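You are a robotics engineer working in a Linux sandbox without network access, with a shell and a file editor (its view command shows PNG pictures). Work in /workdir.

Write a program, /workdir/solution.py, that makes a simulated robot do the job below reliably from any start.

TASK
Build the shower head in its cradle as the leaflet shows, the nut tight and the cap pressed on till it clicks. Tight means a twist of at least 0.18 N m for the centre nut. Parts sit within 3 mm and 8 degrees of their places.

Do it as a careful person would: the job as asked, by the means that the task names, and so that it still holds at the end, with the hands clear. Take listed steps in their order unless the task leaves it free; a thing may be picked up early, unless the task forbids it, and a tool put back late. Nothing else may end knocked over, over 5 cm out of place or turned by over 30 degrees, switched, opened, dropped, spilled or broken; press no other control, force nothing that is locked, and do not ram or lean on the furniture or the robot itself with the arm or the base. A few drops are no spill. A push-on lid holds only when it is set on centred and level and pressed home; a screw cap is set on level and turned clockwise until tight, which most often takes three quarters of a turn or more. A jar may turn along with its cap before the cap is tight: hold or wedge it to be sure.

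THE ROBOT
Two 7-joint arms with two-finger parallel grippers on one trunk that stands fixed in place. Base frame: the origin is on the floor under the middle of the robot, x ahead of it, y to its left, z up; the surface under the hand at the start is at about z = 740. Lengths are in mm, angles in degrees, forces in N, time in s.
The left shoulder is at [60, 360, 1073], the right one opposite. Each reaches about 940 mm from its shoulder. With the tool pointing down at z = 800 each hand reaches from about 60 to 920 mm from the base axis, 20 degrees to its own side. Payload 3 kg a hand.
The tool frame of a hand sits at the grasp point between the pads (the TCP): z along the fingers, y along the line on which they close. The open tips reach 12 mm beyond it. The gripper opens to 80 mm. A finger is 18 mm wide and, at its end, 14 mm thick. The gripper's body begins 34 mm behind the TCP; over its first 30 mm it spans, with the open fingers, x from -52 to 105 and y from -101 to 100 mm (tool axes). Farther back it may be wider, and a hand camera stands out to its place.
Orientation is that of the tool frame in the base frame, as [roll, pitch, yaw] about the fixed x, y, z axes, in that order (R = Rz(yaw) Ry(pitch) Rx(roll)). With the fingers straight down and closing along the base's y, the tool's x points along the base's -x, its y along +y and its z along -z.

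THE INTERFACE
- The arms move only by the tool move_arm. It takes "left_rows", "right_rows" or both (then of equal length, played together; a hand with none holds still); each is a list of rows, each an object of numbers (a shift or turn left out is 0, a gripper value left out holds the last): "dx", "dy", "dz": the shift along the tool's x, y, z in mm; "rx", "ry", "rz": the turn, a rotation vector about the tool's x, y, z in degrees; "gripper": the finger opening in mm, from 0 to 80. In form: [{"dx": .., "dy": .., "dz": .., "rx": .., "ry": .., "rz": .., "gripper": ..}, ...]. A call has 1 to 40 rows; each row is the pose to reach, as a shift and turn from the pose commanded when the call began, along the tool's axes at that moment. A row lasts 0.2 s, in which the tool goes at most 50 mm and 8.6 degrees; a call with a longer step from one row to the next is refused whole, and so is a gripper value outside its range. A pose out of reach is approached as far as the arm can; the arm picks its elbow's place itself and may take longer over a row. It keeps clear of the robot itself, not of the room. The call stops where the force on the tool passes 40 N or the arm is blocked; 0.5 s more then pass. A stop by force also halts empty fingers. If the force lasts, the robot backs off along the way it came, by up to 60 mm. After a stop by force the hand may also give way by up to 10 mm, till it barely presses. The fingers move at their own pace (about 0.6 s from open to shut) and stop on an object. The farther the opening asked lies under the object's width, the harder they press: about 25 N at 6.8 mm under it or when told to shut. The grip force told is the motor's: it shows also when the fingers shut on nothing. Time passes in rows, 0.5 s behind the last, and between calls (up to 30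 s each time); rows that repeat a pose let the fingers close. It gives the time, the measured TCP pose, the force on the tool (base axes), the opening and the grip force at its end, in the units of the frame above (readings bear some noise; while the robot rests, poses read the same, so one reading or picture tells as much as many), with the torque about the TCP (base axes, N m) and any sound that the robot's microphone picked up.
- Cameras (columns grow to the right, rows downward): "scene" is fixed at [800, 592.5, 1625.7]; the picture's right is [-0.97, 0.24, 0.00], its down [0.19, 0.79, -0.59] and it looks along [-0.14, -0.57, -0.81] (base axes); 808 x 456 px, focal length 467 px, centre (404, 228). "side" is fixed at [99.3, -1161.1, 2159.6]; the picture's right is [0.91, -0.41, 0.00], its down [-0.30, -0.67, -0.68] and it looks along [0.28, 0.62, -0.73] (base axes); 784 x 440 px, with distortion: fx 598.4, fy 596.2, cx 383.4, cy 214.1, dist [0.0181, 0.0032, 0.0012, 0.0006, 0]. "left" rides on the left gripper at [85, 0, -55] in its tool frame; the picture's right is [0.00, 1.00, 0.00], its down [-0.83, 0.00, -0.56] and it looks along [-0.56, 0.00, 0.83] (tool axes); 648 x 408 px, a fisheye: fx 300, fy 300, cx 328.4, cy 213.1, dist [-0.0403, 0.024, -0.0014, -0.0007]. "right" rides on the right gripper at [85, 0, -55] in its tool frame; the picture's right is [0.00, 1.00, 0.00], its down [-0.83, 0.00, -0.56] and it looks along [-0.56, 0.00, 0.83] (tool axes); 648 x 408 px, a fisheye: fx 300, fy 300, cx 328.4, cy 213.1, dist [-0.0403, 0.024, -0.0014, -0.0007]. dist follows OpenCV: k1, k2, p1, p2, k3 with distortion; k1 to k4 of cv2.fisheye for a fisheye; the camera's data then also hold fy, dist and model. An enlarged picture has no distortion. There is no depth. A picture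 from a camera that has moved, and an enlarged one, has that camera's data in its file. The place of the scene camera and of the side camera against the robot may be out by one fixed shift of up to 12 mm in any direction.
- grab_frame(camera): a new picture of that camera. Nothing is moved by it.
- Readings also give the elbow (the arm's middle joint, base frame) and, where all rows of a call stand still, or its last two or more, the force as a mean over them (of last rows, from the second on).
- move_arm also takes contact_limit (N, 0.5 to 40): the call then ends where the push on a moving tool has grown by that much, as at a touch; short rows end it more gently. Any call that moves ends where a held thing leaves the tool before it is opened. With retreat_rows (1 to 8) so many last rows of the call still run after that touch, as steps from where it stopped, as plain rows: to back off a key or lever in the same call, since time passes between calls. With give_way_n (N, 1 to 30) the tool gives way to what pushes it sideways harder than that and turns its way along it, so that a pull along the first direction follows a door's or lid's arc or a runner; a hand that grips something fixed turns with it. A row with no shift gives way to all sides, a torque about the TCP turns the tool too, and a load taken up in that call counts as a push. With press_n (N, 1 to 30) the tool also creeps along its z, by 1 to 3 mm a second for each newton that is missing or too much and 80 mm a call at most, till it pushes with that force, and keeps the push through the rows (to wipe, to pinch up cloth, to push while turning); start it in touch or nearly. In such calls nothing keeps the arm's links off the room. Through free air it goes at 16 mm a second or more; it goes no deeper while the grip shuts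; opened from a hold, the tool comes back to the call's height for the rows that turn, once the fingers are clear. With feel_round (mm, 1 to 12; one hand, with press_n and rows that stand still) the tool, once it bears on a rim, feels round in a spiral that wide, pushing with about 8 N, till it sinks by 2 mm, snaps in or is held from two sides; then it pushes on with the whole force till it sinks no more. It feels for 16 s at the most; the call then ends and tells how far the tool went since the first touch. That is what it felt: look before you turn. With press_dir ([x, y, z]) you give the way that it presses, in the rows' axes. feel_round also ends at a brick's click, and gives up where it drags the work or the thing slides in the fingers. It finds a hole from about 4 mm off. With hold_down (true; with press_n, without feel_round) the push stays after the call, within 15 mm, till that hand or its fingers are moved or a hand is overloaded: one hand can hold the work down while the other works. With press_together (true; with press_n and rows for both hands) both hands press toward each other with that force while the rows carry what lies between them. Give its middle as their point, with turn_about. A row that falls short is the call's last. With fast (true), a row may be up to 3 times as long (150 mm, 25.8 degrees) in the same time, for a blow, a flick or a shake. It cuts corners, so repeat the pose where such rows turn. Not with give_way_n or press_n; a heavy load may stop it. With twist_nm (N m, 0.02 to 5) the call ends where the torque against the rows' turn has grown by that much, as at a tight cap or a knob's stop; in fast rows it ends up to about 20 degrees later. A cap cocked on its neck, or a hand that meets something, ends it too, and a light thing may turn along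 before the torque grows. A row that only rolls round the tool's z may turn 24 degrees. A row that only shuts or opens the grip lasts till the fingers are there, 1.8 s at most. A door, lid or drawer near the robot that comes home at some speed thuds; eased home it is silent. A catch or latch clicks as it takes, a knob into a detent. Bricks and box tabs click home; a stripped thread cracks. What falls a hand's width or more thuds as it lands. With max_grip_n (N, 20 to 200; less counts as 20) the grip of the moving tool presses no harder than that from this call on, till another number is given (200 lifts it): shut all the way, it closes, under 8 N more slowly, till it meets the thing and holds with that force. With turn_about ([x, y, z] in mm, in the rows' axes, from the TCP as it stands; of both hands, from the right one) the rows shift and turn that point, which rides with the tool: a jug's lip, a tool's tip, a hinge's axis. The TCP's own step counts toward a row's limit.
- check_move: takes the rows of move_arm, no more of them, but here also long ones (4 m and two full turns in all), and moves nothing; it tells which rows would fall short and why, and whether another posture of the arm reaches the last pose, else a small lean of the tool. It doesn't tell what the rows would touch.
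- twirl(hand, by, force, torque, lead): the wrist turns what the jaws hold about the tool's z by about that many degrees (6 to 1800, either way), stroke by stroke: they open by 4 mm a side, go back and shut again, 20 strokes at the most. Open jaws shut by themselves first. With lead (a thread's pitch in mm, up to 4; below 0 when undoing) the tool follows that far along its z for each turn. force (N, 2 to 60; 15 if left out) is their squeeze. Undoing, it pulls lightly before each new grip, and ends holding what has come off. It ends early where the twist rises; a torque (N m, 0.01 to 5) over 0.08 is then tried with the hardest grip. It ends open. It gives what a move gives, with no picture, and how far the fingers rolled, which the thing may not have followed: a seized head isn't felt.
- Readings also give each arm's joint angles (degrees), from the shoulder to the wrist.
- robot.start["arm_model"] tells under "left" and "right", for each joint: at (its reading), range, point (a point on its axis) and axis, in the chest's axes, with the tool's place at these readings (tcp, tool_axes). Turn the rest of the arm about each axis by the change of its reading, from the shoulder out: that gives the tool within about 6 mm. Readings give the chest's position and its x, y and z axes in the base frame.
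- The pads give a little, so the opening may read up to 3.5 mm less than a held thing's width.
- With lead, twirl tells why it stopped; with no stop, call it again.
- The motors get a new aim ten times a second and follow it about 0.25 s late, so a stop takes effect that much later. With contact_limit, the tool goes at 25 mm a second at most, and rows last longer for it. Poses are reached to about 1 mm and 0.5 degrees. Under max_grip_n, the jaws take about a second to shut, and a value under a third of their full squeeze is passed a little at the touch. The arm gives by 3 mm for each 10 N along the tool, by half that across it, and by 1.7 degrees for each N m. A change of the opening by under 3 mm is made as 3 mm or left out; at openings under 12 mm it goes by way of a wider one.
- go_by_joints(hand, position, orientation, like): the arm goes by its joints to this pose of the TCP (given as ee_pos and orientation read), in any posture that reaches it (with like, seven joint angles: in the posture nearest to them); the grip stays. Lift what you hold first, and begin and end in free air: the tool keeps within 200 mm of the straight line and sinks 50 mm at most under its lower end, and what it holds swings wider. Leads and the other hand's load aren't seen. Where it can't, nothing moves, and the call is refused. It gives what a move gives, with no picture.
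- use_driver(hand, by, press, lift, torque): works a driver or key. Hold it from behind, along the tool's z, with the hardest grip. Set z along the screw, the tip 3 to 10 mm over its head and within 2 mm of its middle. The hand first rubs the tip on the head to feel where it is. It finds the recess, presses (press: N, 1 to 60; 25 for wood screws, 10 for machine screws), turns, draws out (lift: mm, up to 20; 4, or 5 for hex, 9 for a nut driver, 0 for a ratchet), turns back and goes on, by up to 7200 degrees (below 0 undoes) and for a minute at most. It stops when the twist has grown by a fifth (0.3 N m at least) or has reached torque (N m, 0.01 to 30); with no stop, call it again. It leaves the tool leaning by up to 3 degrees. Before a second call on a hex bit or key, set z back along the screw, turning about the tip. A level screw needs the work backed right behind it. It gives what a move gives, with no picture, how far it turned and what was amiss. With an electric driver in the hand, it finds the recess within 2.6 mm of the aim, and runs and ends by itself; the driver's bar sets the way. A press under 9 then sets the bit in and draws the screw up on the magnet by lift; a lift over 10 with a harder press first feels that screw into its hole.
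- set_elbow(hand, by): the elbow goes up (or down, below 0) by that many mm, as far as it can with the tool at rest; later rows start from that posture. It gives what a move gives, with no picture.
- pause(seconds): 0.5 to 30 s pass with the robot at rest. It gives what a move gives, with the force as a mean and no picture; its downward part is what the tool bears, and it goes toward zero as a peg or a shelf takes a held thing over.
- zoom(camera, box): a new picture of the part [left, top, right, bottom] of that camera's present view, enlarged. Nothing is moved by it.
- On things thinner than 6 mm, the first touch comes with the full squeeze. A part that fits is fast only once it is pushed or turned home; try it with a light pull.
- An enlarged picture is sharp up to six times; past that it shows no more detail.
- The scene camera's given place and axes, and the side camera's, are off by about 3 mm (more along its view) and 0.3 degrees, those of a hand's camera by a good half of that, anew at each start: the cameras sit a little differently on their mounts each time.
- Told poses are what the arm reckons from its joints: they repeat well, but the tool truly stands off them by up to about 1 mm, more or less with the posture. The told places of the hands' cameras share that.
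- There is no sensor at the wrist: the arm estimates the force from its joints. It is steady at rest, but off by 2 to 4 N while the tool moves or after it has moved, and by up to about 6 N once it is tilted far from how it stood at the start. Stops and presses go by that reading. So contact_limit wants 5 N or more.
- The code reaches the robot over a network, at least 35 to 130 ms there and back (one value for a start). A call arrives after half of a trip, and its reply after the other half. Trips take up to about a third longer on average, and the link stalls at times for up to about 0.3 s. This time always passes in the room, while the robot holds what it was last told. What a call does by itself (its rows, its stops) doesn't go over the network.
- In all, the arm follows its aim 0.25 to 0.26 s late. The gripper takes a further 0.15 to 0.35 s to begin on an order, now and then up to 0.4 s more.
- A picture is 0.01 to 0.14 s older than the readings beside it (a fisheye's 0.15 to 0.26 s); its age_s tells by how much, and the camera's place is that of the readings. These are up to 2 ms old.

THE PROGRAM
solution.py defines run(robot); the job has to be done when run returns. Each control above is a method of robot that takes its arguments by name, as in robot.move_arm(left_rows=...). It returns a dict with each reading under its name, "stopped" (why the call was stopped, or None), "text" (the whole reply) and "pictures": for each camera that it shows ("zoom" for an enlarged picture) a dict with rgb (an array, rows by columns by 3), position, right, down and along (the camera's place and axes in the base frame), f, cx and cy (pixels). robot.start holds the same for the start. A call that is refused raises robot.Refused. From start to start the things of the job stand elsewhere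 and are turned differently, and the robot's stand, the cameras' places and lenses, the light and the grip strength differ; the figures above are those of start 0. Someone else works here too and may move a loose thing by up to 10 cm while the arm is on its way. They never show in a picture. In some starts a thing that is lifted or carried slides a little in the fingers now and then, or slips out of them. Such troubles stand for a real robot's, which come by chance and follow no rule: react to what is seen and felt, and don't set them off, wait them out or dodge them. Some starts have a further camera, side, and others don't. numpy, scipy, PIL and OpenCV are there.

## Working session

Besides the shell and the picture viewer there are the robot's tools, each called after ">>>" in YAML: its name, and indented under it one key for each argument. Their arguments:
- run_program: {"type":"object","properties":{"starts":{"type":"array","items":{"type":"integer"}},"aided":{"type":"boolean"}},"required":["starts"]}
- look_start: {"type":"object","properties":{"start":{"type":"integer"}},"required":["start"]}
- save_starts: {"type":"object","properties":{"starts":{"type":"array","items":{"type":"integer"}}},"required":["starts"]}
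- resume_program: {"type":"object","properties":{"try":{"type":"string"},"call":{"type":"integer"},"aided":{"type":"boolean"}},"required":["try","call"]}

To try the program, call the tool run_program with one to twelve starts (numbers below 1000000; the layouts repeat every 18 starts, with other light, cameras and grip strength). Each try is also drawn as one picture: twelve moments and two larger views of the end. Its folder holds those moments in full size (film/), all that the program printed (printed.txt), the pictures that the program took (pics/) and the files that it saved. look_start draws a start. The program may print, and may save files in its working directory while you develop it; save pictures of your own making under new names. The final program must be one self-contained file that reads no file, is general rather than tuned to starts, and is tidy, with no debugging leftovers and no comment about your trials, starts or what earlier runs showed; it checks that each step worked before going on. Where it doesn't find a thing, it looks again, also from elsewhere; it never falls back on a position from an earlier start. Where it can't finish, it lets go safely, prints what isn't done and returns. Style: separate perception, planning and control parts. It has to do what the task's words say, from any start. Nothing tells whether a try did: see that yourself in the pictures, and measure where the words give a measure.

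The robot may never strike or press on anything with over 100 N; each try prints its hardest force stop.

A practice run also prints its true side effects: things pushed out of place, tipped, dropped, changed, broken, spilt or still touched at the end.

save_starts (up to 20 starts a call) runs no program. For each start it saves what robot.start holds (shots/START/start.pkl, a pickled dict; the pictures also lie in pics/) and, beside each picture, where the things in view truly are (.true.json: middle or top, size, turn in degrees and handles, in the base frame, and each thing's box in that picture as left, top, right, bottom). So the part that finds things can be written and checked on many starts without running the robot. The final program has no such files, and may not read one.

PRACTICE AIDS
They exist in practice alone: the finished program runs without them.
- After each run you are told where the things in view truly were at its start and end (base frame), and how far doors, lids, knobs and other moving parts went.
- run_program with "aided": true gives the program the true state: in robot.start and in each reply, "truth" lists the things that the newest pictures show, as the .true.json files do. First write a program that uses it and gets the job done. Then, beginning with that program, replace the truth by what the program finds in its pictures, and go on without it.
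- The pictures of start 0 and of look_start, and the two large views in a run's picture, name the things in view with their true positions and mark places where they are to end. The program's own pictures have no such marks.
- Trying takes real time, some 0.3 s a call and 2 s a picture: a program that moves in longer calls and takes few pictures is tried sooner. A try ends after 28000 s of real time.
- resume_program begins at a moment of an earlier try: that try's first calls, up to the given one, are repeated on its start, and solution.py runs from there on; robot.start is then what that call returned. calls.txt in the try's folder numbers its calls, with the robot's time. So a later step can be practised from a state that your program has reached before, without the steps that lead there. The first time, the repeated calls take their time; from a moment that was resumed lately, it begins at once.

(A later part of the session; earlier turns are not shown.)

```bash
cd /workdir; cat dev/src/10_base.py dev/src/20_models.py
```

```text
"""Assemble a shower head in its cradle with a two-armed robot.

Sections: geometry, part models, perception, planning, control, the job.
Lengths are in mm, angles in degrees, forces in N.  A pose is a 4 x 4 matrix;
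the frame of a part lies in the middle of its underside, z along its axis.
"""
import contextlib
import functools
import itertools
import math
import re
from dataclasses import dataclass, field

import cv2
import numpy as np
from scipy import ndimage
from scipy.optimize import least_squares
from scipy.spatial.transform import Rotation


# ------------------------------------------------------------------ geometry

UP = np.array([0.0, 0.0, 1.0])
AREA_CORNER, AREA_SIZE = np.array([220, -720]), np.array([940, 1440])    # what the maps cover


def pose(position=(0, 0, 0), rotation=None):
    matrix = np.eye(4)
    matrix[:3, 3] = position
    if rotation is not None:
        matrix[:3, :3] = rotation
    return matrix


def turn(vector):
    """Rotation matrix of a rotation vector."""
    return Rotation.from_rotvec(np.array(vector, float), degrees=True).as_matrix()


def turn_vector(rotation):
    return Rotation.from_matrix(rotation).as_rotvec(degrees=True)


def inverse(frame):
    return pose(-frame[:3, :3].T @ frame[:3, 3], frame[:3, :3].T)


def apply(frame, points):
    return np.asarray(points, float) @ frame[:3, :3].T + frame[:3, 3]


def apply_each(frames, points):
    frames = np.reshape(frames, (-1, 4, 4))
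    return points @ frames[:, :3, :3].transpose(0, 2, 1) + frames[:, None, :3, 3]


def batches(frames, points):
    """The frames in lots that are small enough to hold the points of all at once."""
    return np.array_split(frames, len(frames) * len(points) // 150_000 + 1)


def shifted(frame, shift):
    return pose(shift) @ frame


def raised(frame, height):
    return shifted(frame, UP * height)


def upright(position, yaw=0.0):
    return pose(position, turn(UP * yaw))


def turned(frame, angle):
    """A pose turned about its own z."""
    return frame @ upright((0, 0, 0), angle)


def wrap(angle, period=360.0):
    return (angle + period / 2) % period - period / 2


def unit(vectors):
    return vectors / np.linalg.norm(vectors, axis=-1, keepdims=True)


def heading(vectors):
    return np.degrees(np.arctan2(vectors[..., 1], vectors[..., 0]))


def direction(angle):
    return np.array([math.cos(math.radians(angle)), math.sin(math.radians(angle)), 0.0])


def yaw_of(frame):
    return heading(frame[:3, 0])


def tilt_of(frame):
    return math.degrees(math.acos(np.clip(frame[2, 2], -1, 1)))


def apart(a, b):
    """Horizontal distance between the origins of two poses."""
    return float(np.linalg.norm(a[:2, 3] - b[:2, 3]))


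def pointing(yaw, lean=0.0):
    """Tool rotation with the fingers down, the hand camera facing `yaw`,
    and the fingers swung toward `yaw` by `lean`."""
    return turn(UP * yaw) @ turn([0, -lean, 0]) @ np.diag([-1.0, 1.0, -1.0])


# --------------------------------------------------------------- part models

POD_CIRCLE = 46.0       # radius on which the six sockets and holes lie
FLOOR, LEDGE, RIM, SHOULDER, POST_TOP = 49.0, 61.0, 75.0, 94.8, 106.0   # heights in the housing
CARRIER_PLATE = 3.8     # thickness of the carrier under its sockets
TABLE_GUESS = 740.0     # until the cameras have measured it
REST_HEIGHT = 10        # the wooden rests
LEAFLET_SLOPE, LEAFLET_HEIGHT = 2.0, 275.0


@dataclass(eq=False)
class Model:
    """A part as a body of revolution; all figures are (radius, height)."""
    name: str
    tint: str
    profile: list                               # outline of the solid
    edges: list                                 # circles that show as edges
    walls: list = field(default_factory=list)   # (radius, low, high) silhouettes
    sixfold: list = field(default_factory=list)  # circles round each socket or hole
    sockets: tuple = None                       # six raised rings
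    grip: tuple = None                          # gripped wall's radius, finger tips' height
    grip_low: float = 1.2                       # lowest height that leaning tips may have
    by_wall: bool = False                       # a ring that is pinched by its wall
    reversible: bool = False                    # the same either way up
    hull: list = None                           # outline round blades that one sees through

    CELL = 0.2

    def __post_init__(self):
        corners = np.array(self.profile, float)
        self.radius, self.height = corners.max(axis=0)
        self.bore = corners[:, 0].min()
        self.large = self.radius > 50
        self._core = cv2.erode(self._section(self.profile), np.ones((5, 5), np.uint8)).astype(bool)
        solid = self._section(self.hull or self.profile)
        self._tops = np.where(solid.any(axis=0),
                              (len(solid) - 1 - solid[::-1].argmax(axis=0)) * self.CELL, -np.inf)

    def _section(self, corners):
        cells = np.round(np.array(corners) / self.CELL).astype(np.int32)
        return cv2.fillPoly(np.zeros(cells.max(axis=0)[::-1] + 3, np.uint8), [cells], 1)

    @property
    def width(self):
        """What lies between the fingers."""
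        return self.radius - self.bore if self.by_wall else 2 * self.grip[0]

    def encloses(self, points):
        """Which points of the part's frame lie well inside it."""
        column = (np.hypot(points[..., 0], points[..., 1]) / self.CELL).astype(int)
        row = np.floor(points[..., 2] / self.CELL).astype(int)
        rows, columns = self._core.shape
        return (row >= 0) & self._core[np.clip(row, 0, rows - 1), np.minimum(column, columns - 1)]

    def top(self, radius):
        """Height of the upper surface at these radii; minus infinity beside the part."""
        return self._tops[np.minimum((radius / self.CELL).astype(int), len(self._tops) - 1)]

    def surface(self):
        """Points all over the part."""
        corners = np.array(self.hull or self.profile, float)
        stations = [station for start, end in zip(corners, np.roll(corners, 1, axis=0))
                    for station in np.linspace(start, end, math.ceil(abs(end - start)[0] / 9) + 1, endpoint=False)]
        return np.array([radius * direction(angle) + height * UP for radius, height in stations
                         for angle in np.linspace(0, 360, math.ceil(0.7 * radius), endpoint=False)])

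    def outline(self, eye):
        """Points and tangents of the edges, for an eye given in the part's frame."""
        circles = [(np.zeros(3), *edge) for edge in self.edges]
        circles += [(POD_CIRCLE * direction(angle), *edge)
                    for edge in self.sixfold for angle in range(0, 360, 60)]
        points, tangents = [], []
        for centre, radius, height in circles:
            count = int(np.clip(2.5 * radius, 20, 110)) if centre.any() else int(np.clip(4 * radius, 40, 110))
            angles = np.arange(count) * (2 * np.pi / count)
            out = np.stack([np.cos(angles), np.sin(angles), 0 * angles], axis=1)
            points.append(centre + radius * out + height * UP)
            tangents.append(np.cross(UP, out))
        distance = np.hypot(eye[0], eye[1])
        for radius, low, high in self.walls:
            if distance > 2 * radius:
                heights = np.arange(low + 0.7, high - 0.5, max(0.8, (high - low) / 24))
                for side in (-1, 1):
                    angle = heading(eye) + side * math.degrees(math.acos(radius / distance))
                    points.append(radius * direction(angle) + np.outer(heights, UP))
                    tangents.append(np.tile(UP, (len(heights), 1)))
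        return np.concatenate(points), np.concatenate(tangents)


def ring(inner, outer, height):
    return [(inner, 0), (outer, 0), (outer, height), (inner, height)]


def pod(name, tint):
    return Model(name, tint, [(0, 0), (14, 0), (14, 10), (11.8, 10), (11.8, 18), (10, 20), (0, 20)],
                 edges=[(13.9, 0.4), (13.9, 10), (11.7, 18), (9.9, 20)],
                 walls=[(13.9, 0, 10), (11.7, 11, 18)], grip=(11.8, 11.5), grip_low=11.0)


HOUSING = Model(
    "housing", "pale",
    [(0, 0), (82, 0), (82, 5), (66, 5), (66, 45), (78, 45), (78, RIM), (74.4, RIM), (74.4, LEDGE),
     (65.9, LEDGE), (65.9, FLOOR), (6, FLOOR), (6, SHOULDER), (4.8, SHOULDER), (4.8, 103.5),
     (4, POST_TOP), (0, POST_TOP)],
    edges=[(77.95, RIM - 0.35), (74.4, RIM), (65.9, LEDGE), (4, POST_TOP)],
    walls=[(6, FLOOR + 4, SHOULDER - 1)])
STRAINER = Model("strainer", "pale", ring(6.5, 17, 9),
                 edges=[(6.5, 9), (17, 8.55), (17, 0.3), (6.5, 0)], grip=(17, 2.5), reversible=True)
LIMITER = Model("flow limiter", "green", ring(6.5, 12.5, 8.5),
                edges=[(6.5, 8.5), (12.5, 8.1), (12.5, 0.3), (6.5, 0)],
                walls=[(12.5, 0, 8)], grip=(12.5, 2.0), reversible=True)
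SEAL = Model("seal", "dark", ring(66.4, 73.1, 5.6),
             edges=[(66.4, 5.6), (73.1, 5.1), (66.4, 0.2), (73.1, 0.4)], grip=(69.75, 1.6), by_wall=True)
CARRIER = Model(
    "pod carrier", "pale",
    [(6.7, 0), (73.5, 0), (73.5, CARRIER_PLATE), (12, CARRIER_PLATE), (12, 14), (11, 15), (6.7, 15)],
    edges=[(73.5, 3.1), (73.5, 0.3), (6.7, 15), (12, 13.9)],
    sixfold=[(4.9, 3.7), (14.6, 7.9), (16.5, 7.4)], sockets=(16.5, 8.0), grip=(12, 9.0), grip_low=5.0)
RAIN_POD, MIST_POD = pod("rain pod", "blue"), pod("mist pod", "orange")
TURBINE = Model("turbine", "red", [(12.5, 0), (24, 0), (24, 1.2), (16.5, 1.2), (16.5, 9.3), (12.5, 9.3)],
                edges=[(12.5, 9.3), (16.5, 8.9), (24, 0.4), (12.5, 0)], grip=(24, 2.5),
                hull=ring(12.5, 24, 9.3))
FACE = Model(
    "spray face", "pale",
    [(74.5, 0), (78, 0), (78, 10), (19, 10), (19, 18.5), (18, 19.7), (6.7, 19.7), (6.7, 7), (74.5, 7)],
    edges=[(78, 8.8), (77.3, 10), (6.7, 19.7), (19, 18.5), (18, 19.7)],
    sixfold=[(12.6, 10)], grip=(19, 11.5), grip_low=11.2)
NUT = Model("centre nut", "brass", ring(5.4, 15, 12),
            edges=[(5.4, 12), (15, 11.5), (15, 0.4)], grip=(15, 2.0), reversible=True)
CAP = Model("trim cap", "dark", [(15.3, 0), (19, 0), (19, 14), (16.9, 16), (0, 16), (0, 13), (15.3, 13)],
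            edges=[(19, 14), (16.9, 16), (18.7, 0.3), (15.5, 0)], walls=[(18.7, 0, 10)], grip=(19, 4.0))


@dataclass(eq=False)
class Step:
    """One step of the leaflet."""
    model: Model
    seat: float             # height of the part's place
    guide: float            # height from which it has to be centred
    drop: float = 0.0       # how far over its place the fingers may let it go
    proud: float = 0.0      # how far over its place it rests until it is screwed or pressed on
    socket: float = None    # bearing of its socket on the carrier

    @property
    def poise(self):
        """The height from which the part is lowered."""
        return max(POST_TOP + 7, self.guide + 13)


CARRIER_SEAT = LEDGE + SEAL.height
DECK = CARRIER_SEAT + CARRIER_PLATE
STEPS = [
    Step(STRAINER, FLOOR, SHOULDER, drop=16),
    Step(LIMITER, FLOOR + STRAINER.height, SHOULDER, drop=9),
    Step(SEAL, LEDGE, RIM, drop=14),
    Step(CARRIER, CARRIER_SEAT, SHOULDER, drop=5),
    *[Step(RAIN_POD, DECK, DECK + 4.2, drop=1.5, socket=angle) for angle in (60, 180, 300)],
    *[Step(MIST_POD, DECK, DECK + 4.2, drop=1.5, socket=angle) for angle in (0, 120, 240)],
    Step(TURBINE, DECK, CARRIER_SEAT + CARRIER.height, drop=10),
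    Step(FACE, RIM, SHOULDER - 7, drop=6),
    Step(NUT, SHOULDER, POST_TOP, proud=9.2),
    Step(CAP, SHOULDER, SHOULDER + NUT.height, proud=2),
]
THREAD_PITCH = 1.5


@dataclass(eq=False)
class Thing:
    model: Model
    pose: np.ndarray

    @property
    def middle(self):
        return apply(self.pose, UP * self.model.height / 2)

    @property
    def tipped(self):
        """Whether it lies on its side or on its head."""
        return tilt_of(self.pose) > 45 and not self.model.large

    def is_astray(self, table):
        """Whether it lies otherwise than on the table or its rest, the right way up."""
        return tilt_of(self.pose) > 20 or self.pose[2, 3] > table + 28

    def surface(self):
        return apply(self.pose, self.model.surface)

    def encloses(self, points):
        return self.model.encloses(apply(inverse(self.pose), points))

    def top(self, places):
        """Height of the upper surface over horizontal places."""
        offsets = places - self.middle[:2]
        if self.tipped:
            return np.where(np.linalg.norm(offsets, axis=-1) < self.model.radius, self.surface()[:, 2].max(), -np.inf)
        slope = offsets @ self.pose[:2, 2] / self.pose[2, 2]
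        heights = self.model.top(np.linalg.norm(offsets, axis=-1))
        if self.model.sockets:
            radius, height = self.model.sockets
            for angle in range(0, 360, 60):
                centre = apply(self.pose, POD_CIRCLE * direction(angle))[:2]
                heights[np.linalg.norm(places - centre, axis=-1) < radius] = height
        return self.pose[2, 3] - slope + heights


@dataclass
class Gripper:
    """Fingers and palm at a tool pose, as far as they hide things from the camera."""
    pose: np.ndarray
    opening: float

    def encloses(self, points):
        x, y, z = np.moveaxis(apply(inverse(self.pose), points), -1, 0)
        out = np.abs(y) - self.opening / 2
        finger = (np.abs(x) < 11) & (z < 13) & (out > -1.2) & (out < np.clip(10 - z, 15.5, 29))
        return finger | ((np.abs(x) < 33) & (z < -33))
```

```bash
cd /workdir; cat dev/src/30_fit.py
```

```text
# ---------------------------------------------------------------- perception

class View:
    """A picture with the pose and the lens of its camera."""

    def __init__(self, picture, frame):
        self.rgb = np.asarray(picture["rgb"])
        self.frame = frame
        self.eye = frame[:3, 3]
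        self.focal = np.array([picture["f"], picture.get("fy", picture["f"])], float)
        self.centre = np.array([picture["cx"], picture["cy"]], float)
        self.model = picture.get("model")
        self.distortion = picture.get("dist")
        self.size = np.array(self.rgb.shape[1::-1])

    def project(self, points):
        local = (np.asarray(points, float) - self.eye) @ self.frame[:3, :3]
        depth = local[..., 2:]
        if self.model == "fisheye":
            radius = np.maximum(np.linalg.norm(local[..., :2], axis=-1, keepdims=True), 1e-9)
            angle = np.arctan2(radius, depth)
            bent = angle * np.polyval([*self.distortion[3::-1], 1.0], angle ** 2)
            plane = local[..., :2] * bent / radius
        else:
            plane = local[..., :2] / np.maximum(depth, 1e-3)
        return plane * self.focal + self.centre

    def contains(self, pixels, margin=3):
        return np.all((pixels > margin) & (pixels < self.size - 1 - margin), axis=-1)

    def scale(self, point):
        """Pixels per mm at a point."""
        return self.focal[0] / max(np.linalg.norm(point - self.eye), 1.0)

    def edge_strength(self, pixels, normals, blur):
        """Contrast across the normals, less the contrast along the edge."""
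        gx, gy = (sample(image, pixels) for image in gradients(self, float(blur)))
        nx, ny = normals[..., :1], normals[..., 1:]
        across = np.linalg.norm(gx * nx + gy * ny, axis=-1)
        along = np.linalg.norm(gx * ny - gy * nx, axis=-1)
        return np.maximum(across - 1.5 * along, 0.0)


@functools.lru_cache(maxsize=5)
def gradients(view, blur):
    smooth = cv2.GaussianBlur(np.sqrt(view.rgb.astype(np.float32) / 255 + 0.02), (0, 0), blur)
    return [cv2.Sobel(smooth, -1, *axis) * (blur / 8) for axis in ((1, 0), (0, 1))]


def sample(image, pixels):
    """Interpolated values of an image at an array of pixel places of any shape."""
    flat = np.asarray(pixels, np.float32).reshape(-1, 2)
    count, width = len(flat), 1024
    flat = np.pad(flat, ((0, -count % width + width), (0, 0))).reshape(-1, width, 2)
    values = cv2.remap(image, flat, None, cv2.INTER_LINEAR)
    return values.reshape(-1, *image.shape[2:])[:count].reshape(*pixels.shape[:-1], *image.shape[2:])


def visible_outline(view, thing, blockers):
    """The edge points and tangents of a thing that nothing hides, in its own frame."""
    points, tangents = thing.model.outline(apply(inverse(thing.pose), view.eye))
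    places = apply(thing.pose, points)
    seen = view.contains(view.project(places), margin=6)
    rays = view.eye - places[seen]
    rays /= np.linalg.norm(rays, axis=1, keepdims=True)
    steps = np.concatenate([np.arange(0.8, 20, 0.8), np.arange(20, 170, 1.6)])
    steps = steps[steps < np.linalg.norm(view.eye - thing.middle) - 10]
    paths = places[seen, None] + steps[:, None] * rays[:, None]
    hidden = np.zeros(len(paths), bool)
    for blocker in [thing, *blockers]:
        hidden |= blocker.encloses(paths).any(axis=1)
    seen[seen] = ~hidden
    return points[seen], tangents[seen]


@dataclass
class Fit:
    pose: np.ndarray
    support: float      # share of the visible outline that lies on edges of the picture
    count: int          # number of visible outline points


class EdgeFit:
    """Finds the pose of a thing by laying its outline on the edges of a picture.

    `spread` is the doubt about the guess: shifts along and turns about `axes`.
    """
    BLURS = np.array([1.0, 1.5, 2.3, 3.5, 5.5, 8.0])
    FAINT = 0.004       # weakest contrast that counts as an edge

    def __init__(self, view, thing, spread, blockers=(), axes=np.eye(3)):
        self.view, self.thing, self.blockers, self.axes = view, thing, blockers, axes
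        self.spread = np.maximum(np.array(spread, float), 1e-3)
        self.scale = view.scale(thing.middle)

    def solve(self):
        change = np.zeros(6)
        for improve in (self._search, self._polish):
            moved = Thing(self.thing.model, self._poses(change[None])[0])
            self.points, self.tangents = visible_outline(self.view, moved, self.blockers)
            if len(self.points) < 15:
                return Fit(self.thing.pose, 0.0, 0)
            change = improve(change)
        tolerance = max(1.3, 0.22 * self.scale)
        offsets, strengths, _ = self._nearest_edges(change, 2.5 * tolerance)
        support = np.mean((np.abs(offsets) < tolerance) & (strengths > self.FAINT))
        return Fit(self._poses(change[None])[0], float(support), len(self.points))

    def _poses(self, changes):
        changes = changes * self.spread
        turns = turn(changes[:, 3:] @ self.axes.T)
        middle, guess = self.thing.middle, self.thing.pose
        poses = np.tile(np.eye(4), (len(changes), 1, 1))
        poses[:, :3, :3] = turns @ guess[:3, :3]
        poses[:, :3, 3] = middle + changes[:, :3] @ self.axes.T + turns @ (guess[:3, 3] - middle)
        return poses

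    def _pixels(self, changes, points):
        return self.view.project(apply_each(self._poses(changes), points))

    def _normals(self, change):
        along = (self._pixels(change[None], self.points + 0.05 * self.tangents)
                 - self._pixels(change[None], self.points))[0]
        along /= np.linalg.norm(along, axis=1, keepdims=True) + 1e-12
        return along[:, ::-1] * [1, -1]

    def _search(self, mean):
        """Cross-entropy search, from a blurred picture to a sharp one."""
        random = np.random.default_rng(0)
        covariance = np.eye(6)
        chosen = slice(None, None, max(1, len(self.points) // 220))
        for stage in range(14):
            changes = random.multivariate_normal(mean, covariance, 900 if stage == 0 else 260)
            changes[0] = mean
            pixels, normals = self._pixels(changes, self.points[chosen]), self._normals(mean)[chosen]
            scatter = np.sqrt(np.mean(np.sum((pixels - pixels[0]) * normals, axis=-1) ** 2))
            if scatter < 0.6:
                break
            blur = self.BLURS[np.abs(self.BLURS - scatter / 3.5).argmin()]
            strength = self.view.edge_strength(pixels, normals, blur)
            scores = np.mean(strength / (strength + 0.02), axis=1) - 0.002 * np.sum(changes ** 2, axis=1)
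            best = changes[np.argsort(-scores)[:24]]
            weights = np.log(25 / np.arange(1, 25))
            mean = np.average(best, axis=0, weights=weights)
            covariance = 0.8 * np.cov(best.T, aweights=weights) + 0.2 * covariance
        return mean

    def _nearest_edges(self, change, reach):
        """For each outline point: how far off the nearest edge lies, its strength, and the normal."""
        pixels, normals = self._pixels(change[None], self.points)[0], self._normals(change)
        steps = np.linspace(-reach, reach, 2 * int(4 * reach) + 1)
        strength = self.view.edge_strength(pixels[:, None] + steps[:, None] * normals[:, None],
                                           normals[:, None], 1.0)
        strength = ndimage.gaussian_filter1d(strength, 1.5, axis=1, mode="nearest")
        peaks = np.zeros_like(strength)
        inner = strength[:, 1:-1]
        peaks[:, 1:-1] = inner * ((inner >= strength[:, :-2]) & (inner > strength[:, 2:]))
        best = np.argmax(peaks * np.exp(-2 * (steps / reach) ** 2), axis=1)
        return steps[best], peaks[np.arange(len(best)), best], normals

    def _polish(self, change):
        """Gauss-Newton steps toward the nearest edges."""
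        noise = max(0.7, 0.1 * self.scale)
        for reach in noise * np.array([5, 4, 3, 3, 3]):
            offsets, strengths, normals = self._nearest_edges(change, reach)
            pixels = self._pixels(np.vstack([change, change + 1e-3 * np.eye(6)]), self.points)
            slopes = np.sum((pixels[1:] - pixels[0]) * normals, axis=-1).T / 1e-3
            weights = strengths ** 2 / (strengths ** 2 + (2 * self.FAINT) ** 2)
            weights = weights / (noise ** 2 + offsets ** 2) * min(1.0, 40 / len(offsets))
            change = change + np.linalg.solve(slopes.T @ (weights[:, None] * slopes) + np.eye(6),
                                              slopes.T @ (weights * offsets) - change)
        return change


def best_fit(view, thing, spreads, blockers=(), axes=np.eye(3)):
    """Tries ever wider doubts about a guess until the outline fits well."""
    best = None
    for spread in spreads:
        fit = EdgeFit(view, thing, spread, blockers, axes).solve()
        if best is None or fit.support > best.support + 0.06:
            best = fit
        if best.support > 0.8:
            break
    return best


def camera_frame(picture):
    axes = np.array([picture["right"], picture["down"], picture["along"]], float).T
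    return pose(picture["position"], Rotation.from_matrix(axes).as_matrix())
```

```bash
cd /workdir; cat dev/src/45_stray.py
```

```text
class Hunt:
    """Finds a dropped part in several pictures, whichever way up it has come to rest.

    `rest` tells, for sets of points, how far they have to rise to lie on what is under them.
    """
    TILTS = [(0, 55), (60, 125), (150, 180)]

    def __init__(self, views, model, table_tint, known, rest):
        self.views, self.model, self.known, self.rest = views, model, known, rest
        self.random = np.random.default_rng(0)
        self.surface = model.surface - UP * model.height / 2
        self.filling = self.surface[::len(self.surface) // 40 + 1] * (1 if model.by_wall else 0.85)
        points, tangents = model.outline(UP)
        chosen = slice(None, None, len(points) // 90 + 1)
        self.edges, self.tangents = points[chosen] - UP * model.height / 2, tangents[chosen]
        self.tints = [self._unexplained_tint(view, table_tint) for view in views]

    def _unexplained_tint(self, view, table_tint):
        features = colour_features(view.rgb)
        shares = tint_shares(features - table_colour(features.reshape(-1, 3), table_tint))
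        share = shares[..., list(TINTS).index(self.model.tint)].astype(np.float32)
        for thing in self.known:
            if thing.model.tint == self.model.tint and not thing.model.by_wall:
                pixels = view.project(thing.surface())
                cv2.fillConvexPoly(share, cv2.convexHull(np.int32(np.clip(pixels, -2000, 2000))), 0.5)
        return share

    def _resting(self, places, rotations):
        """Poses of the part's middle."""
        frames = np.tile(np.eye(4), (len(places), 1, 1))
        frames[:, :3, :3], frames[:, :2, 3] = rotations, places
        frames[:, 2, 3] = np.concatenate([self.rest(apply_each(batch, self.surface))
                                          for batch in batches(frames, self.surface)])
        return frames

    def _scores(self, frames, doubt):
        scores = 0
        for view in self.views:
            pixels, ahead = (view.project(apply_each(frames, self.edges + step * self.tangents)) for step in (0, 0.1))
            normals = unit(ahead - pixels + 1e-9)[..., ::-1] * [1, -1]
            blur = np.clip(0.5 * doubt * view.scale(frames[0, :3, 3]), 1, 6)
            strength = view.edge_strength(pixels, normals, round(blur))
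            scores += np.mean(strength / (strength + 0.02), axis=1)
        return scores / len(self.views) + 0.5 * self._tint_match(frames)

    def _tint_match(self, frames):
        return np.mean([sample(tint, view.project(apply_each(frames, self.filling)))
                        for view, tint in zip(self.views, self.tints)], axis=(0, 2))

    def _search(self, centre, reach, tilts):
        """The best of many poses, bred through ever smaller changes."""
        random, count = self.random, 2000 + int(reach ** 2)
        angles = Rotation.from_euler("ZYZ", random.uniform([0, tilts[0], 0], [360, tilts[1], 60], (count, 3)), True)
        places = centre[:2] + reach * np.sqrt(random.random((count, 1))) * unit(random.normal(size=(count, 2)))
        frames = self._resting(places, angles.as_matrix())
        for doubt in np.array([4, 3, 2.2, 1.6, 1.1, 0.8, 0.6]) * (1.5 if self.model.large else 1):
            scores = np.concatenate([self._scores(batch, doubt) for batch in batches(frames, self.edges)])
            best = frames[np.argsort(-scores)[:60]]
            frames = np.repeat(best, 20, axis=0)
            changes = random.normal(0, 0.6 * doubt, (len(frames), 5))
            changes[::20] = 0
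            frames = self._resting(frames[:, :2, 3] + changes[:, 3:],
                                   turn(np.degrees(changes[:, :3] / self.model.radius)) @ frames[:, :3, :3])
        return frames[0] @ pose(-UP * self.model.height / 2)

    def _refined(self, guess):
        """The part near a guess, and the share of its outline that the pictures bear out."""
        model, part = self.model, Thing(self.model, guess)
        doubt = np.array([1, 1, 1.5, 80 / model.radius, 80 / model.radius, 2 * bool(model.sixfold)])
        for view in self.views:
            part.pose = EdgeFit(view, part, doubt, self.known).solve().pose
        doubt *= [0.4, 0.4, 0.1, 0.2, 0.2, 0.2]
        return part, np.mean([EdgeFit(view, part, doubt, self.known).solve().support for view in self.views])

    def find(self, centre, reach):
        """The part, if it shows within reach of the centre."""
        model = self.model
        attitudes = self.TILTS[:1 if model.large else 2 if model.reversible else 3]
        part, support = max((self._refined(self._search(centre, reach, tilts)) for tilts in attitudes),
                            key=lambda result: result[1])
        if model.reversible and tilt_of(part.pose) > 90:
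            part.pose = part.pose @ pose(UP * model.height, turn((180, 0, 0)))
        return part if support > 0.58 and self._tint_match(pose(part.middle, part.pose[:3, :3]))[0] > 0.35 else None
```

```bash
cd /workdir; cat dev/src/70_job.py
```

```text
# ------------------------------------------------------------------- the job

class Lookout:
    """Takes the pictures from which the world is known."""
    VIEWPOINTS = [(520, 420, -18), (690, 420, -18), (780, 400, 0),      # x, y to the hand's side, lean
                  (780, 130, 0), (690, 130, -18), (520, 130, -18)]
    SHIFTS = [(0, 0), (-45, 70), (-10, -70)]

    def __init__(self, hands):
        self.hands, self.rounds = hands, 0

    def _top_view(self, table, viewpoints):
        """Each round looks from somewhat elsewhere."""
        ahead, aside = self.SHIFTS[self.rounds % len(self.SHIFTS)]
        self.rounds += 1
        views = []
        for hand in self.hands:
            hand.park(table)
        for hand in self.hands:
            for x, y, lean in viewpoints:
                hand.move(pose([x + ahead, hand.arm.side * y + aside, table + 300], pointing(0, lean)), opening=80)
                views.append(hand.look())
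            hand.park(table)
        return TopView(views, table)

    def find_world(self):
        """Finds the housing and calibrates both cameras on it."""
        for viewpoints in (self.VIEWPOINTS[4:5], self.VIEWPOINTS, self.VIEWPOINTS):
            housing = self._top_view(TABLE_GUESS, viewpoints).find_housing()
            if housing:
                break
        else:
            raise Trouble("the housing is nowhere to be seen")
        places = [self._calibrate(hand, housing)[:3, 3] for hand in self.hands]
        for hand, place in zip(self.hands, places):
            hand.offset = np.mean(places, axis=0) - place
        self.rounds = 0
        return World(Thing(HOUSING, pose(np.mean(places, axis=0))))

    @staticmethod
    def _calibrate(hand, housing):
        """Looks at the housing from several sides; gives its pose as this hand sees it."""
        centre = apply(housing.pose, RIM * UP)
        sightings = []
        for roll, lean, distance in ((80, 0, 260), (100, 0, 190), (0, 0, 190),
                                     (-45, 20, 205), (-45, -22, 175), (-100, 0, 190)):
            tool = hand.viewpoint(centre, hand.arm.neutral_yaw(centre) + hand.arm.side * roll, lean, distance)
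            if hand.arm.reaches(tool):
                hand.move(tool, rest=2)
                fit = hand.locate(housing, [(5, 5, 5, 0.3, 0.3, 0), (9, 9, 9, 0.3, 0.3, 0)])
                if fit.support > 0.6:
                    sightings.append((hand.pose, inverse(hand.pose @ hand.mount) @ fit.pose))
        hand.park(housing.pose[2, 3])
        if len(sightings) < 3:
            raise Trouble(f"the {hand.name} camera doesn't show the housing clearly")
        hand.mount, place = calibrate(hand.mount, sightings)
        return place

    def survey(self, world):
        world.update(self._top_view(world.table, self.VIEWPOINTS))


class Fitter:
    """Builds the shower head step by step."""
    ATTEMPTS = 6
    HOVER, HOVER_LARGE = 60, 95
    HOLDING_FORCE = 18
    NUDGES = [(0, 0), (0.7, 0), (-0.8, 0), (0, 0.8), (0, -0.8), (1.5, 0), (-1.5, 0)]

    def __init__(self, robot):
        self.hands = [Hand(robot, name) for name in ("left", "right")]
        self.arms = [hand.arm for hand in self.hands]
        self.hand = self.hands[0]
        self.lookout = Lookout(self.hands)
        self.world = None
        self.taken = None       # the part that was picked up and not put back, as it lay
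        self.steps_done = 0

    def build(self):
        self.world = self.persist(self.lookout.find_world)
        self.survey()
        for step in STEPS:
            self.bring_in(step)
            if step.model is NUT:
                self.persist(self.run_nut_down)
                self.persist(self.tighten_nut)
                try:
                    self.turn_back()
                except Trouble as trouble:
                    print(f"The head may stand a little turned: {trouble}.")
                    self.clear_hands()
            elif step.model is CAP:
                self.persist(self.press_cap)
            self.steps_done += 1

    def persist(self, action, *arguments):
        """Does an action, with a fresh start after a trouble."""
        for _ in range(2):
            try:
                return action(*arguments)
            except Trouble as trouble:
                self.recover(trouble)
        return action(*arguments)

    def recover(self, trouble):
        if isinstance(trouble, DeadEnd):
            raise trouble
        print(f"Trying again: {trouble}.")
        self.clear_hands()

    def survey(self):
        self.persist(self.lookout.survey, self.world)

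    def use(self, arm):
        """Makes this arm's hand the working one and gets the other out of its way."""
        if self.hand.arm is not arm:
            self.hand.park(self.world.table)
            self.hand = self.other_hand
        return self.hand

    @property
    def other_hand(self):
        return next(hand for hand in self.hands if hand is not self.hand)

    # getting a part into its place

    def bring_in(self, step):
        """Fetches and fits the step's part, until a look into the housing shows it in its place."""
        world = self.world
        for attempt in range(self.ATTEMPTS):
            self.taken = None
            try:
                self.gather()
                self.take(self.choose(step), fitting(step, world))
                self.insert(step)
            except Trouble as trouble:
                self.recover(trouble)
            for roll in (0, 45):
                part = self.persist(self.inspect, step, roll)
                if part and self.is_seated(part, step):
                    world.add_fitted(part, step)
                    return
            if part:
                print(f"Trying again: the {step.model.name} lies in the housing, but not in its place.")
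                self.retrieve(step.model, part)
            elif self.taken or attempt:
                self.retrieve((self.taken or step).model)
            else:
                self.survey()
        raise DeadEnd(f"the {step.model.name} could not be put in")

    def retrieve(self, model, stray=None):
        """Sets a part that may have gone astray upright on the table again, and surveys the table."""
        world = self.world
        for _ in range(7):
            try:
                stray = stray or self.find_stray(model)
                if stray is None:
                    return
                world.loose = [stray, *(thing for thing in world.loose if thing.model is not model
                                        or np.linalg.norm(thing.middle - stray.middle) > 25)]
                grasp = plan_grasp(self.arms, stray, world) or plan_clearing(self.arms, [stray], world)
                if grasp is None:
                    raise Trouble(f"the fingers don't get at the {model.name} where it has fallen")
                self.take(grasp)
                self.put_aside()
            except Trouble as trouble:
                self.recover(trouble)
            stray = None
        self.survey()

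    def find_stray(self, model):
        """Looks for a part that lies astray, first in and round the housing, then on the table."""
        world = self.world
        stray = self.hunt(model, apply(world.housing.pose, LEDGE * UP), HOUSING.radius + model.radius * model.large)
        if stray:
            return stray
        self.survey()
        places = [thing.middle for thing in world.loose if thing.model is model and not model.large]
        return next(filter(None, (self.hunt(model, place, 14) for place in places)), None)

    def hunt(self, model, centre, reach):
        """The part, if it lies astray within reach of a point."""
        world = self.world
        hand = self.use(min(self.arms, key=lambda arm: np.linalg.norm(centre - arm.shoulder)))
        views = hand.look_round(centre, reach + model.radius + 10, 300 if model.large else 200, world.terrain())
        if not views:
            return None
        known = world.things(without=[thing for thing in world.loose if thing.model is model])
        terrain = Terrain(world.table, world.fixtures, known)
        rest = functools.partial(terrain.overlap, margin=1)
        part = Hunt(views, model, world.table_tint, known, rest).find(centre, reach)
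        return part if part and part.is_astray(world.table) else None

    def gather(self):
        """As long as the seal is loose, it draws out the parts that lie where the fingers hardly get at them."""
        world = self.world
        for _ in range(5):
            grasp, raking = plan_gathering(self.arms, world)
            if grasp is None:
                return
            grasp = self.take(grasp, raking)
            if raking:
                hand, ring = self.hand, grasp.plan.tool @ inverse(grasp.local)
                hand.travel(raised(grasp.plan.tool, POST_TOP), world.terrain())
                self.check_load()
                self.sweep(grasp.plan.part, ring @ inverse(hand.load.pose), grasp.plan.way)
            self.put_aside()
            self.survey()

    def sweep(self, part, start, way):
        """From above its start, the hand goes down behind a part and takes it along the table."""
        hand = self.hand
        blockers = self.world.things() + ([hand.held] if hand.load else [])
        fit = hand.locate(part, [(2, 2, 0.7, 0.2, 0.2, 0)], blockers)
        if fit.support > 0.55:
            start = shifted(start, (fit.pose - part.pose)[:3, 3] * [1, 1, 0])
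        hand.move(raised(start, 90), rest=2)
        if hand.feel(start, step=5) and hand.pose[2, 3] > start[2, 3] + 4:
            raise Trouble(f"the way down behind the {part.model.name} is blocked")
        hand.feel(shifted(start, way), step=4)
        part.pose = shifted(part.pose, way - Sweeper.IDLE * unit(way))
        above = raised(shifted(hand.pose, -5 * unit(way)), 25)
        hand.move(raised(above, -24), above, step=5, rest=0)

    def choose(self, step):
        """A grasp for the step's part; first it is got free, and what hides it is put aside."""
        world, moved, looks = self.world, [], 0
        while looks < 4 and len(moved) < 6:
            parts = [thing for thing in world.loose if thing.model is step.model]
            purpose = fitting(step, world)
            grasp = cheapest(plan_grasp(self.arms, part, world, purpose) for part in parts if not world.covering(part))
            if grasp:
                return grasp
            if push := plan_push(self.arms, parts, world):
                moved.append(step.model)
                self.use(push.arm).travel(raised(push.tool, POST_TOP), world.terrain(), 80)
                self.sweep(push.part, push.tool, push.way)
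            elif (parts or looks) and (grasp := plan_clearing(self.arms, parts, world, moved)):
                moved.append(grasp.part.model)
                self.take(grasp)
                self.put_aside()
            else:
                looks += 1
            self.survey()
        raise DeadEnd(f"the {step.model.name} is nowhere to be {'reached' if parts else 'seen'}")

    def take(self, grasp, purpose=None):
        """Picks a part up, after a close look from above; gives the grasp that was used."""
        world, part, model = self.world, grasp.part, grasp.part.model
        spreads = ([(3, 3, 3, 2, 2, 3), (7, 7, 5, 4, 4, 5)] if model.large else
                   [(2, 2, 0.7, 0.2, 0.2, 0), (6, 6, 0.7, 0.2, 0.2, 0)])
        for _ in range(3):
            hand = self.use(grasp.arm)
            hand.travel(raised(grasp.tool, self.HOVER_LARGE if model.large else self.HOVER),
                        world.terrain(), grasp.opening)
            fit = hand.locate(part, spreads, world.things())
            if fit.support > 0.55:
                part.pose = fit.pose
            elif not part.tipped:
                world.missed.append(part)
                raise Trouble(f"the {model.name} isn't where it was seen")
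            if world.terrain(without=[part]).clearance(apply(grasp.tool, hand_points(grasp.width, grasp.opening))):
                break
            grasp = plan_grasp(self.arms, part, world, purpose)
            if grasp is None:
                raise Trouble(f"the fingers have no room round the {model.name}")
        else:
            raise Trouble(f"there is no clear way to the {model.name}")
        world.tried.append(grasp)
        near = shifted(grasp.tool, 8 * (UP if part.tipped else part.pose[:3, 2]))
        hand.move(raised(near, 20), step=20)
        if hand.feel(raised(near, 17), near, grasp.tool, step=4) and hand.pose[2, 3] > grasp.tool[2, 3] + 2:
            raise Trouble(f"the fingers met something over the {model.name}")
        load = Thing(model, inverse(hand.pose) @ part.pose)
        hand.shut()
        if not -3.6 < hand.opening - grasp.width < 1.5:
            raise Trouble(f"the fingers didn't close on the {model.name}")
        hand.load, self.taken = load, part
        world.loose.remove(part)
        hand.move(raised(hand.pose, 15), step=5, rest=0)
        return grasp

    def check_load(self):
        if not self.measure_load():
            raise Trouble(f"the {self.hand.load.model.name} sits askew in the fingers")

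    def measure_load(self):
        """Looks how the part sits in the fingers; tells whether it was found there."""
        hand, model = self.hand, self.hand.load.model
        across, axis = hand.pose[:3, 1], hand.held.pose[:3, 2]
        ahead = np.cross(across, axis) / np.linalg.norm(np.cross(across, axis))
        axes = np.column_stack([ahead, np.cross(axis, ahead), axis])
        spin = bool(model.sixfold)
        spreads = ([(3, 1, 2.5, 2, 1.5, 0), (8, 2, 8, 6, 5, 0)] if model.by_wall else
                   [(1.2, 1, 0.7, 0.5, 1, 2 * spin), (3, 1, 3, 1.5, 8, 5 * spin)])
        fit = hand.locate(hand.held, spreads, self.world.things(), axes)
        if fit.support > 0.55:
            hand.load.pose = inverse(hand.pose) @ fit.pose
        return fit.support > 0.55

    def sighted_seat(self, step):
        """The seat as this hand sees it now, by the part of the assembly that shows it best."""
        world, hand = self.world, self.hand
        base = world.part(NUT) or world.part(FACE) or world.part(CARRIER) or world.housing
        seat = world.seat(step)
        if step.model.sixfold:      # the held disc hides the rest
            return seat
        fit = hand.locate(base, [(1, 1, 0.6, 0.1, 0.1, 1.5 * bool(base.model.sixfold))], [*world.things(), hand.held])
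        if fit.support < 0.6 or fit.count < 50:
            return seat
        return upright(fit.pose[:3, 3], yaw_of(fit.pose)) @ inverse(base.pose) @ seat

    def insert(self, step):
        """Lowers the held part into its place, trying a little to each side where it catches."""
        world, hand = self.world, self.hand
        terrain = world.terrain()
        release = plan_release(hand.arm, hand.load, world.seat(step), terrain, step.drop + 2)
        if release is None:
            raise Trouble(f"there is no room for the fingers to put the {step.model.name} in")
        poise = raised(turned(world.seat(step), release.yaw), step.poise - step.seat)
        hand.travel(poise @ inverse(hand.load.pose), terrain)
        for nudge in self.NUDGES:
            self.check_load()
            yaws = [release.yaw] if step.model.sixfold else release.yaw + np.array([0, -2, 2, -4, 4])
            release = plan_release(hand.arm, hand.load, world.seat(step), terrain, step.drop + 2, yaws=yaws)
            if release is None:
                raise Trouble(f"the {step.model.name} has slid too far in the fingers")
            facing = upright((0, 0, 0), hand.arm.yaw(hand.pose))
            seat = shifted(turned(self.sighted_seat(step), release.yaw), apply(facing, (*nudge, 0)))
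            if self.lower_onto(seat, step, max(release.drop + 0.3, step.proud)):
                break
            hand.move(raised(hand.pose, step.poise + world.table - hand.held.pose[2, 3]), step=8, rest=2)
        else:
            raise Trouble(f"the {step.model.name} catches on its way in")
        if step.model is NUT:
            hand.screw(hand.held.middle, hand.arm.roll(hand.pose) + Arm.STROKE, THREAD_PITCH)
        hand.open(step.model.width + SLACK)
        hand.move(raised(hand.pose, 25), step=8, rest=0)

    def lower_onto(self, seat, step, height):
        """Centres the held part just over its guide and lowers it; tells whether it got down to the height."""
        hand = self.hand
        over_guide = raised(seat, step.guide + 1.8 - step.seat)
        hand.move(raised(seat, step.poise - 1 - step.seat) @ inverse(hand.load.pose), rest=0)
        touched = hand.lower(raised(over_guide, 4), 0.6, step=5)
        for _ in range(4):
            touched = touched or hand.lower(over_guide, 0.6)
            if touched or apart(hand.held.pose, seat) < 0.35:
                break
        if not touched:
            hand.lower(raised(seat, height - 2 * bool(step.proud)), 0.3, step=3)
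        return hand.held.pose[2, 3] < seat[2, 3] + height + 1.6

    def put_aside(self):
        """Sets the held part down on a bare spot of the table."""
        world, hand = self.world, self.hand
        spot = plan_parking(hand.arm, hand.load, hand.pose[:3, 3], world)
        if spot is None:
            spot = self.taken.pose
        hand.travel(raised(spot, 30) @ inverse(hand.load.pose), world.terrain())
        self.measure_load()
        hand.move(raised(spot, 20) @ inverse(hand.load.pose))
        hand.feel(raised(spot, 0.3) @ inverse(hand.load.pose))
        world.loose.append(hand.held)
        hand.open(hand.load.model.width + SLACK)
        hand.move(raised(hand.pose, 30), step=10, rest=0)
        self.taken = None

    def let_go(self):
        """Sets down what is held and lifts the hand clear."""
        hand = self.hand
        with contextlib.suppress(Trouble):
            if hand.load:
                self.put_aside()
        with contextlib.suppress(Trouble):
            if hand.load or hand.opening > 3 and hand.squeeze > 8:
                hand.open(min(hand.opening + 8, 80))
        with contextlib.suppress(Trouble):
            hand.move(raised(hand.pose, max(0, self.world.table + 160 - hand.pose[2, 3])), step=15, rest=0)

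    def look_down(self, roll=0):
        """A close picture of the whole housing, with the wrist rolled by about so much toward its middle."""
        centre = apply(self.world.housing.pose, RIM * UP)
        present = self.hand.arm.roll(self.hand.pose)
        rolls = sorted(range(-110, 111, 10), key=lambda other: abs(other - present + math.copysign(roll, present)))
        for hand, roll in itertools.product((self.hand, self.other_hand), rolls):
            tool = hand.viewpoint(centre, hand.arm.neutral_yaw(centre) + roll, 0, 190)
            if hand.arm.reaches(tool):
                self.use(hand.arm).travel(tool, self.world.terrain(), 80)
                return hand.zoom(centre, 92)
        raise DeadEnd("the housing stands out of reach")

    def inspect(self, step, roll):
        """Looks into the housing; gives the step's part if it is there."""
        view = self.look_down(roll)
        world, hand = self.world, self.hand
        part = Thing(step.model, raised(world.seat(step), step.proud))
        for base in (world.housing, world.part(FACE) or world.part(CARRIER)):
            if base:
                spreads = [(1, 1, 0.5, 0.1, 0.1, 1.5 * bool(base.model.sixfold))]
                fit = hand.locate(base, spreads, [*world.things(), part], view=view)
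                if fit.support > 0.6 and fit.count > 50:
                    if base is world.housing:
                        world.move_housing(fit.pose[:3, 3])
                    else:
                        base.pose = upright([*fit.pose[:2, 3], base.pose[2, 3]], yaw_of(fit.pose))
        part.pose = raised(world.seat(step), step.proud)
        spin = bool(step.model.sixfold)
        fit = hand.locate(part, [(0.7, 0.7, 1.5, 1, 1, 2 * spin), (3, 3, 6, 6, 6, 6 * spin)], world.things(),
                          view=view if step.model.large else None)
        return Thing(step.model, fit.pose) if fit.support > 0.63 else None

    def is_seated(self, part, step):
        seat, model = self.world.seat(step), step.model
        rise = part.pose[2, 3] - seat[2, 3]
        return (apart(part.pose, seat) < 2.2 and -2.5 < rise < step.proud + (2 if model.large else 2.9)
                and tilt_of(part.pose) < (1.5 if model.large else 5)
                and (not model.sixfold or abs(wrap(yaw_of(part.pose) - yaw_of(seat), 60)) < 5))

    # the nut and the cap

    def nut_gap(self):
        """Looks how far the nut still is from its seat."""
        nut = self.world.part(NUT)
        fit = self.hand.locate(nut, [(0.6, 0.6, 1.2, 0.3, 0.3, 0), (1, 1, 3, 0.3, 0.3, 0)], self.world.things())
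        if fit.support < 0.6:
            raise Trouble("the nut doesn't show on its thread")
        nut.pose = pose(fit.pose[:3, 3])
        return nut.pose[2, 3] - self.world.table - SHOULDER

    def surround(self, part, yaw):
        """Brings the open fingers round a part of the assembly."""
        hand, opening = self.hand, part.model.width + SLACK
        grip = pose(part.pose[:3, 3]) @ grip_pose(part.model, yaw, 0)
        if apart(hand.pose, grip) < 5 and abs(hand.pose[2, 3] - grip[2, 3]) < 5:
            hand.move(grip, rest=2)
            return
        hand.travel(raised(grip, 25), self.world.terrain(), opening)
        if hand.feel(grip, step=4) and hand.pose[2, 3] > grip[2, 3] + 2:
            raise Trouble(f"the fingers met something over the {part.model.name}")

    def run_nut_down(self):
        """Long strokes while the nut runs freely."""
        hand, nut = self.hand, self.world.part(NUT)
        for _ in range(12):
            self.surround(nut, hand.arm.neutral_yaw(nut.middle) + Arm.STROKE)
            angle = min(2 * Arm.STROKE, (self.nut_gap() - 1.4) * 360 / THREAD_PITCH)
            if angle < 60:
                return
            hand.shut()
            hand.screw(nut.middle, angle, THREAD_PITCH)
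            hand.open(NUT.width + SLACK)
            nut.pose = raised(nut.pose, -angle * THREAD_PITCH / 360)
        raise Trouble("the nut doesn't run down its thread")

    def tighten_nut(self):
        """Short strokes, with the other hand holding the work, until the fingers slip over the nut's corners."""
        world, hand, holder = self.world, self.hand, self.other_hand
        nut, holding = world.part(NUT), plan_holding(holder.arm, world)
        if holding is None:
            raise Trouble("the housing can't be held against the nut")
        start = holding.yaw + 180 * holder.arm.side + 24
        self.surround(nut, start)
        gap = self.nut_gap()
        holder.move(*holding.approach, opening=0)
        holder.move(holding.tool, step=10, rest=2)
        holder.bear_down(self.HOLDING_FORCE)
        slips = 0
        for stroke in range(1, 25):
            slips = slips + 1 if self.short_stroke(nut) else 0
            if slips == 3:
                break
            nut.pose[2, 3] = world.table + SHOULDER + max(gap - stroke * 48 * THREAD_PITCH / 360, 0)
            self.surround(nut, start)
        holder.move(raised(holder.pose, 12), step=6, rest=0)
        holder.move(*holding.approach[::-1])
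        holder.park(world.table)
        hand.move(raised(hand.pose, 25), step=8, rest=2)
        if slips < 3 or self.nut_gap() > 1.5:
            raise Trouble("the nut doesn't come tight")

    def short_stroke(self, nut):
        """Turns the nut by 48 degrees; tells whether its corners pushed the fingers apart instead."""
        hand, holder, openings = self.hand, self.other_hand, []
        hand.shut()
        for _ in range(6):
            holder.read(hand.reply)
            if not holder.bears_down:
                raise Trouble("the other hand doesn't hold the housing")
            hand.screw(nut.middle, 8)
            openings.append(hand.opening)
        hand.open(NUT.width + SLACK)
        return np.ptp(openings) > 0.35

    def head_turn(self):
        """Looks how far the head has turned along with the nut, which is clockwise."""
        face, view = self.world.part(FACE), self.look_down()
        fit = max((self.hand.locate(Thing(FACE, turned(face.pose, angle)), [(1, 1, 0.5, 0.1, 0.1, 5)],
                                    [self.world.part(NUT)], view=view) for angle in range(0, 60, 15)),
                  key=lambda fit: fit.support)
        if fit.support < 0.55:
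            raise Trouble("the spray face doesn't show clearly")
        face.pose = upright([*fit.pose[:2, 3], face.pose[2, 3]], yaw_of(fit.pose))
        return wrap(-yaw_of(face.pose) - 20, 60) + 20

    def turn_back(self):
        """Sets the head straight in its cradle again, by the face's hub."""
        face = self.world.part(FACE)
        for go in range(5):
            angle = self.head_turn()
            if abs(angle) < 1.3 + 0.4 * go:
                return
            hand = self.hand
            neutral = hand.arm.neutral_yaw(face.middle)
            self.surround(face, neutral + wrap(yaw_of(face.pose) - neutral, 60))    # between the pods
            hand.shut(2 * hand.GRIP)
            hand.screw(face.middle, -np.clip(angle + 0.7 * np.sign(angle), -12, 12))
            hand.open(FACE.width + 4)     # any wider, and the fingers may jam against the pods
            hand.move(raised(hand.pose, 25), step=8, rest=0)
        raise Trouble("the head doesn't come straight in its cradle")

    def press_cap(self):
        """Presses the cap with the shut fingers, ever harder until it has clicked."""
        world, hand = self.world, self.hand
        cap = world.part(CAP)
        rotation = pointing(hand.arm.neutral_yaw(cap.middle) + np.clip(hand.arm.roll(hand.pose), -110, 110))
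        for force in (22, 29, 35):
            top = pose(apply(cap.pose, (CAP.height + 12) * UP), rotation)
            hand.travel(raised(top, 12), world.terrain(), 0)
            hand.feel(raised(top, -18), step=1.3, force=force)
            hand.move(raised(top, 25), step=10, rest=0)
            if hand.clicked:
                return
        raise Trouble("the cap didn't click")

    def clear_hands(self):
        if self.world:
            self.let_go()
        for hand in (self.hand, self.other_hand):
            with contextlib.suppress(Trouble):
                hand.park(self.world.table if self.world else TABLE_GUESS)


def run(robot):
    fitter = Fitter(robot)
    try:
        fitter.build()
        print("The shower head is built.")
    except Trouble as trouble:
        undone = ", ".join(step.model.name for step in STEPS[fitter.steps_done:])
        print(f"Stopped: {trouble}. Not done: {undone}.")
    finally:
        fitter.clear_hands()
```

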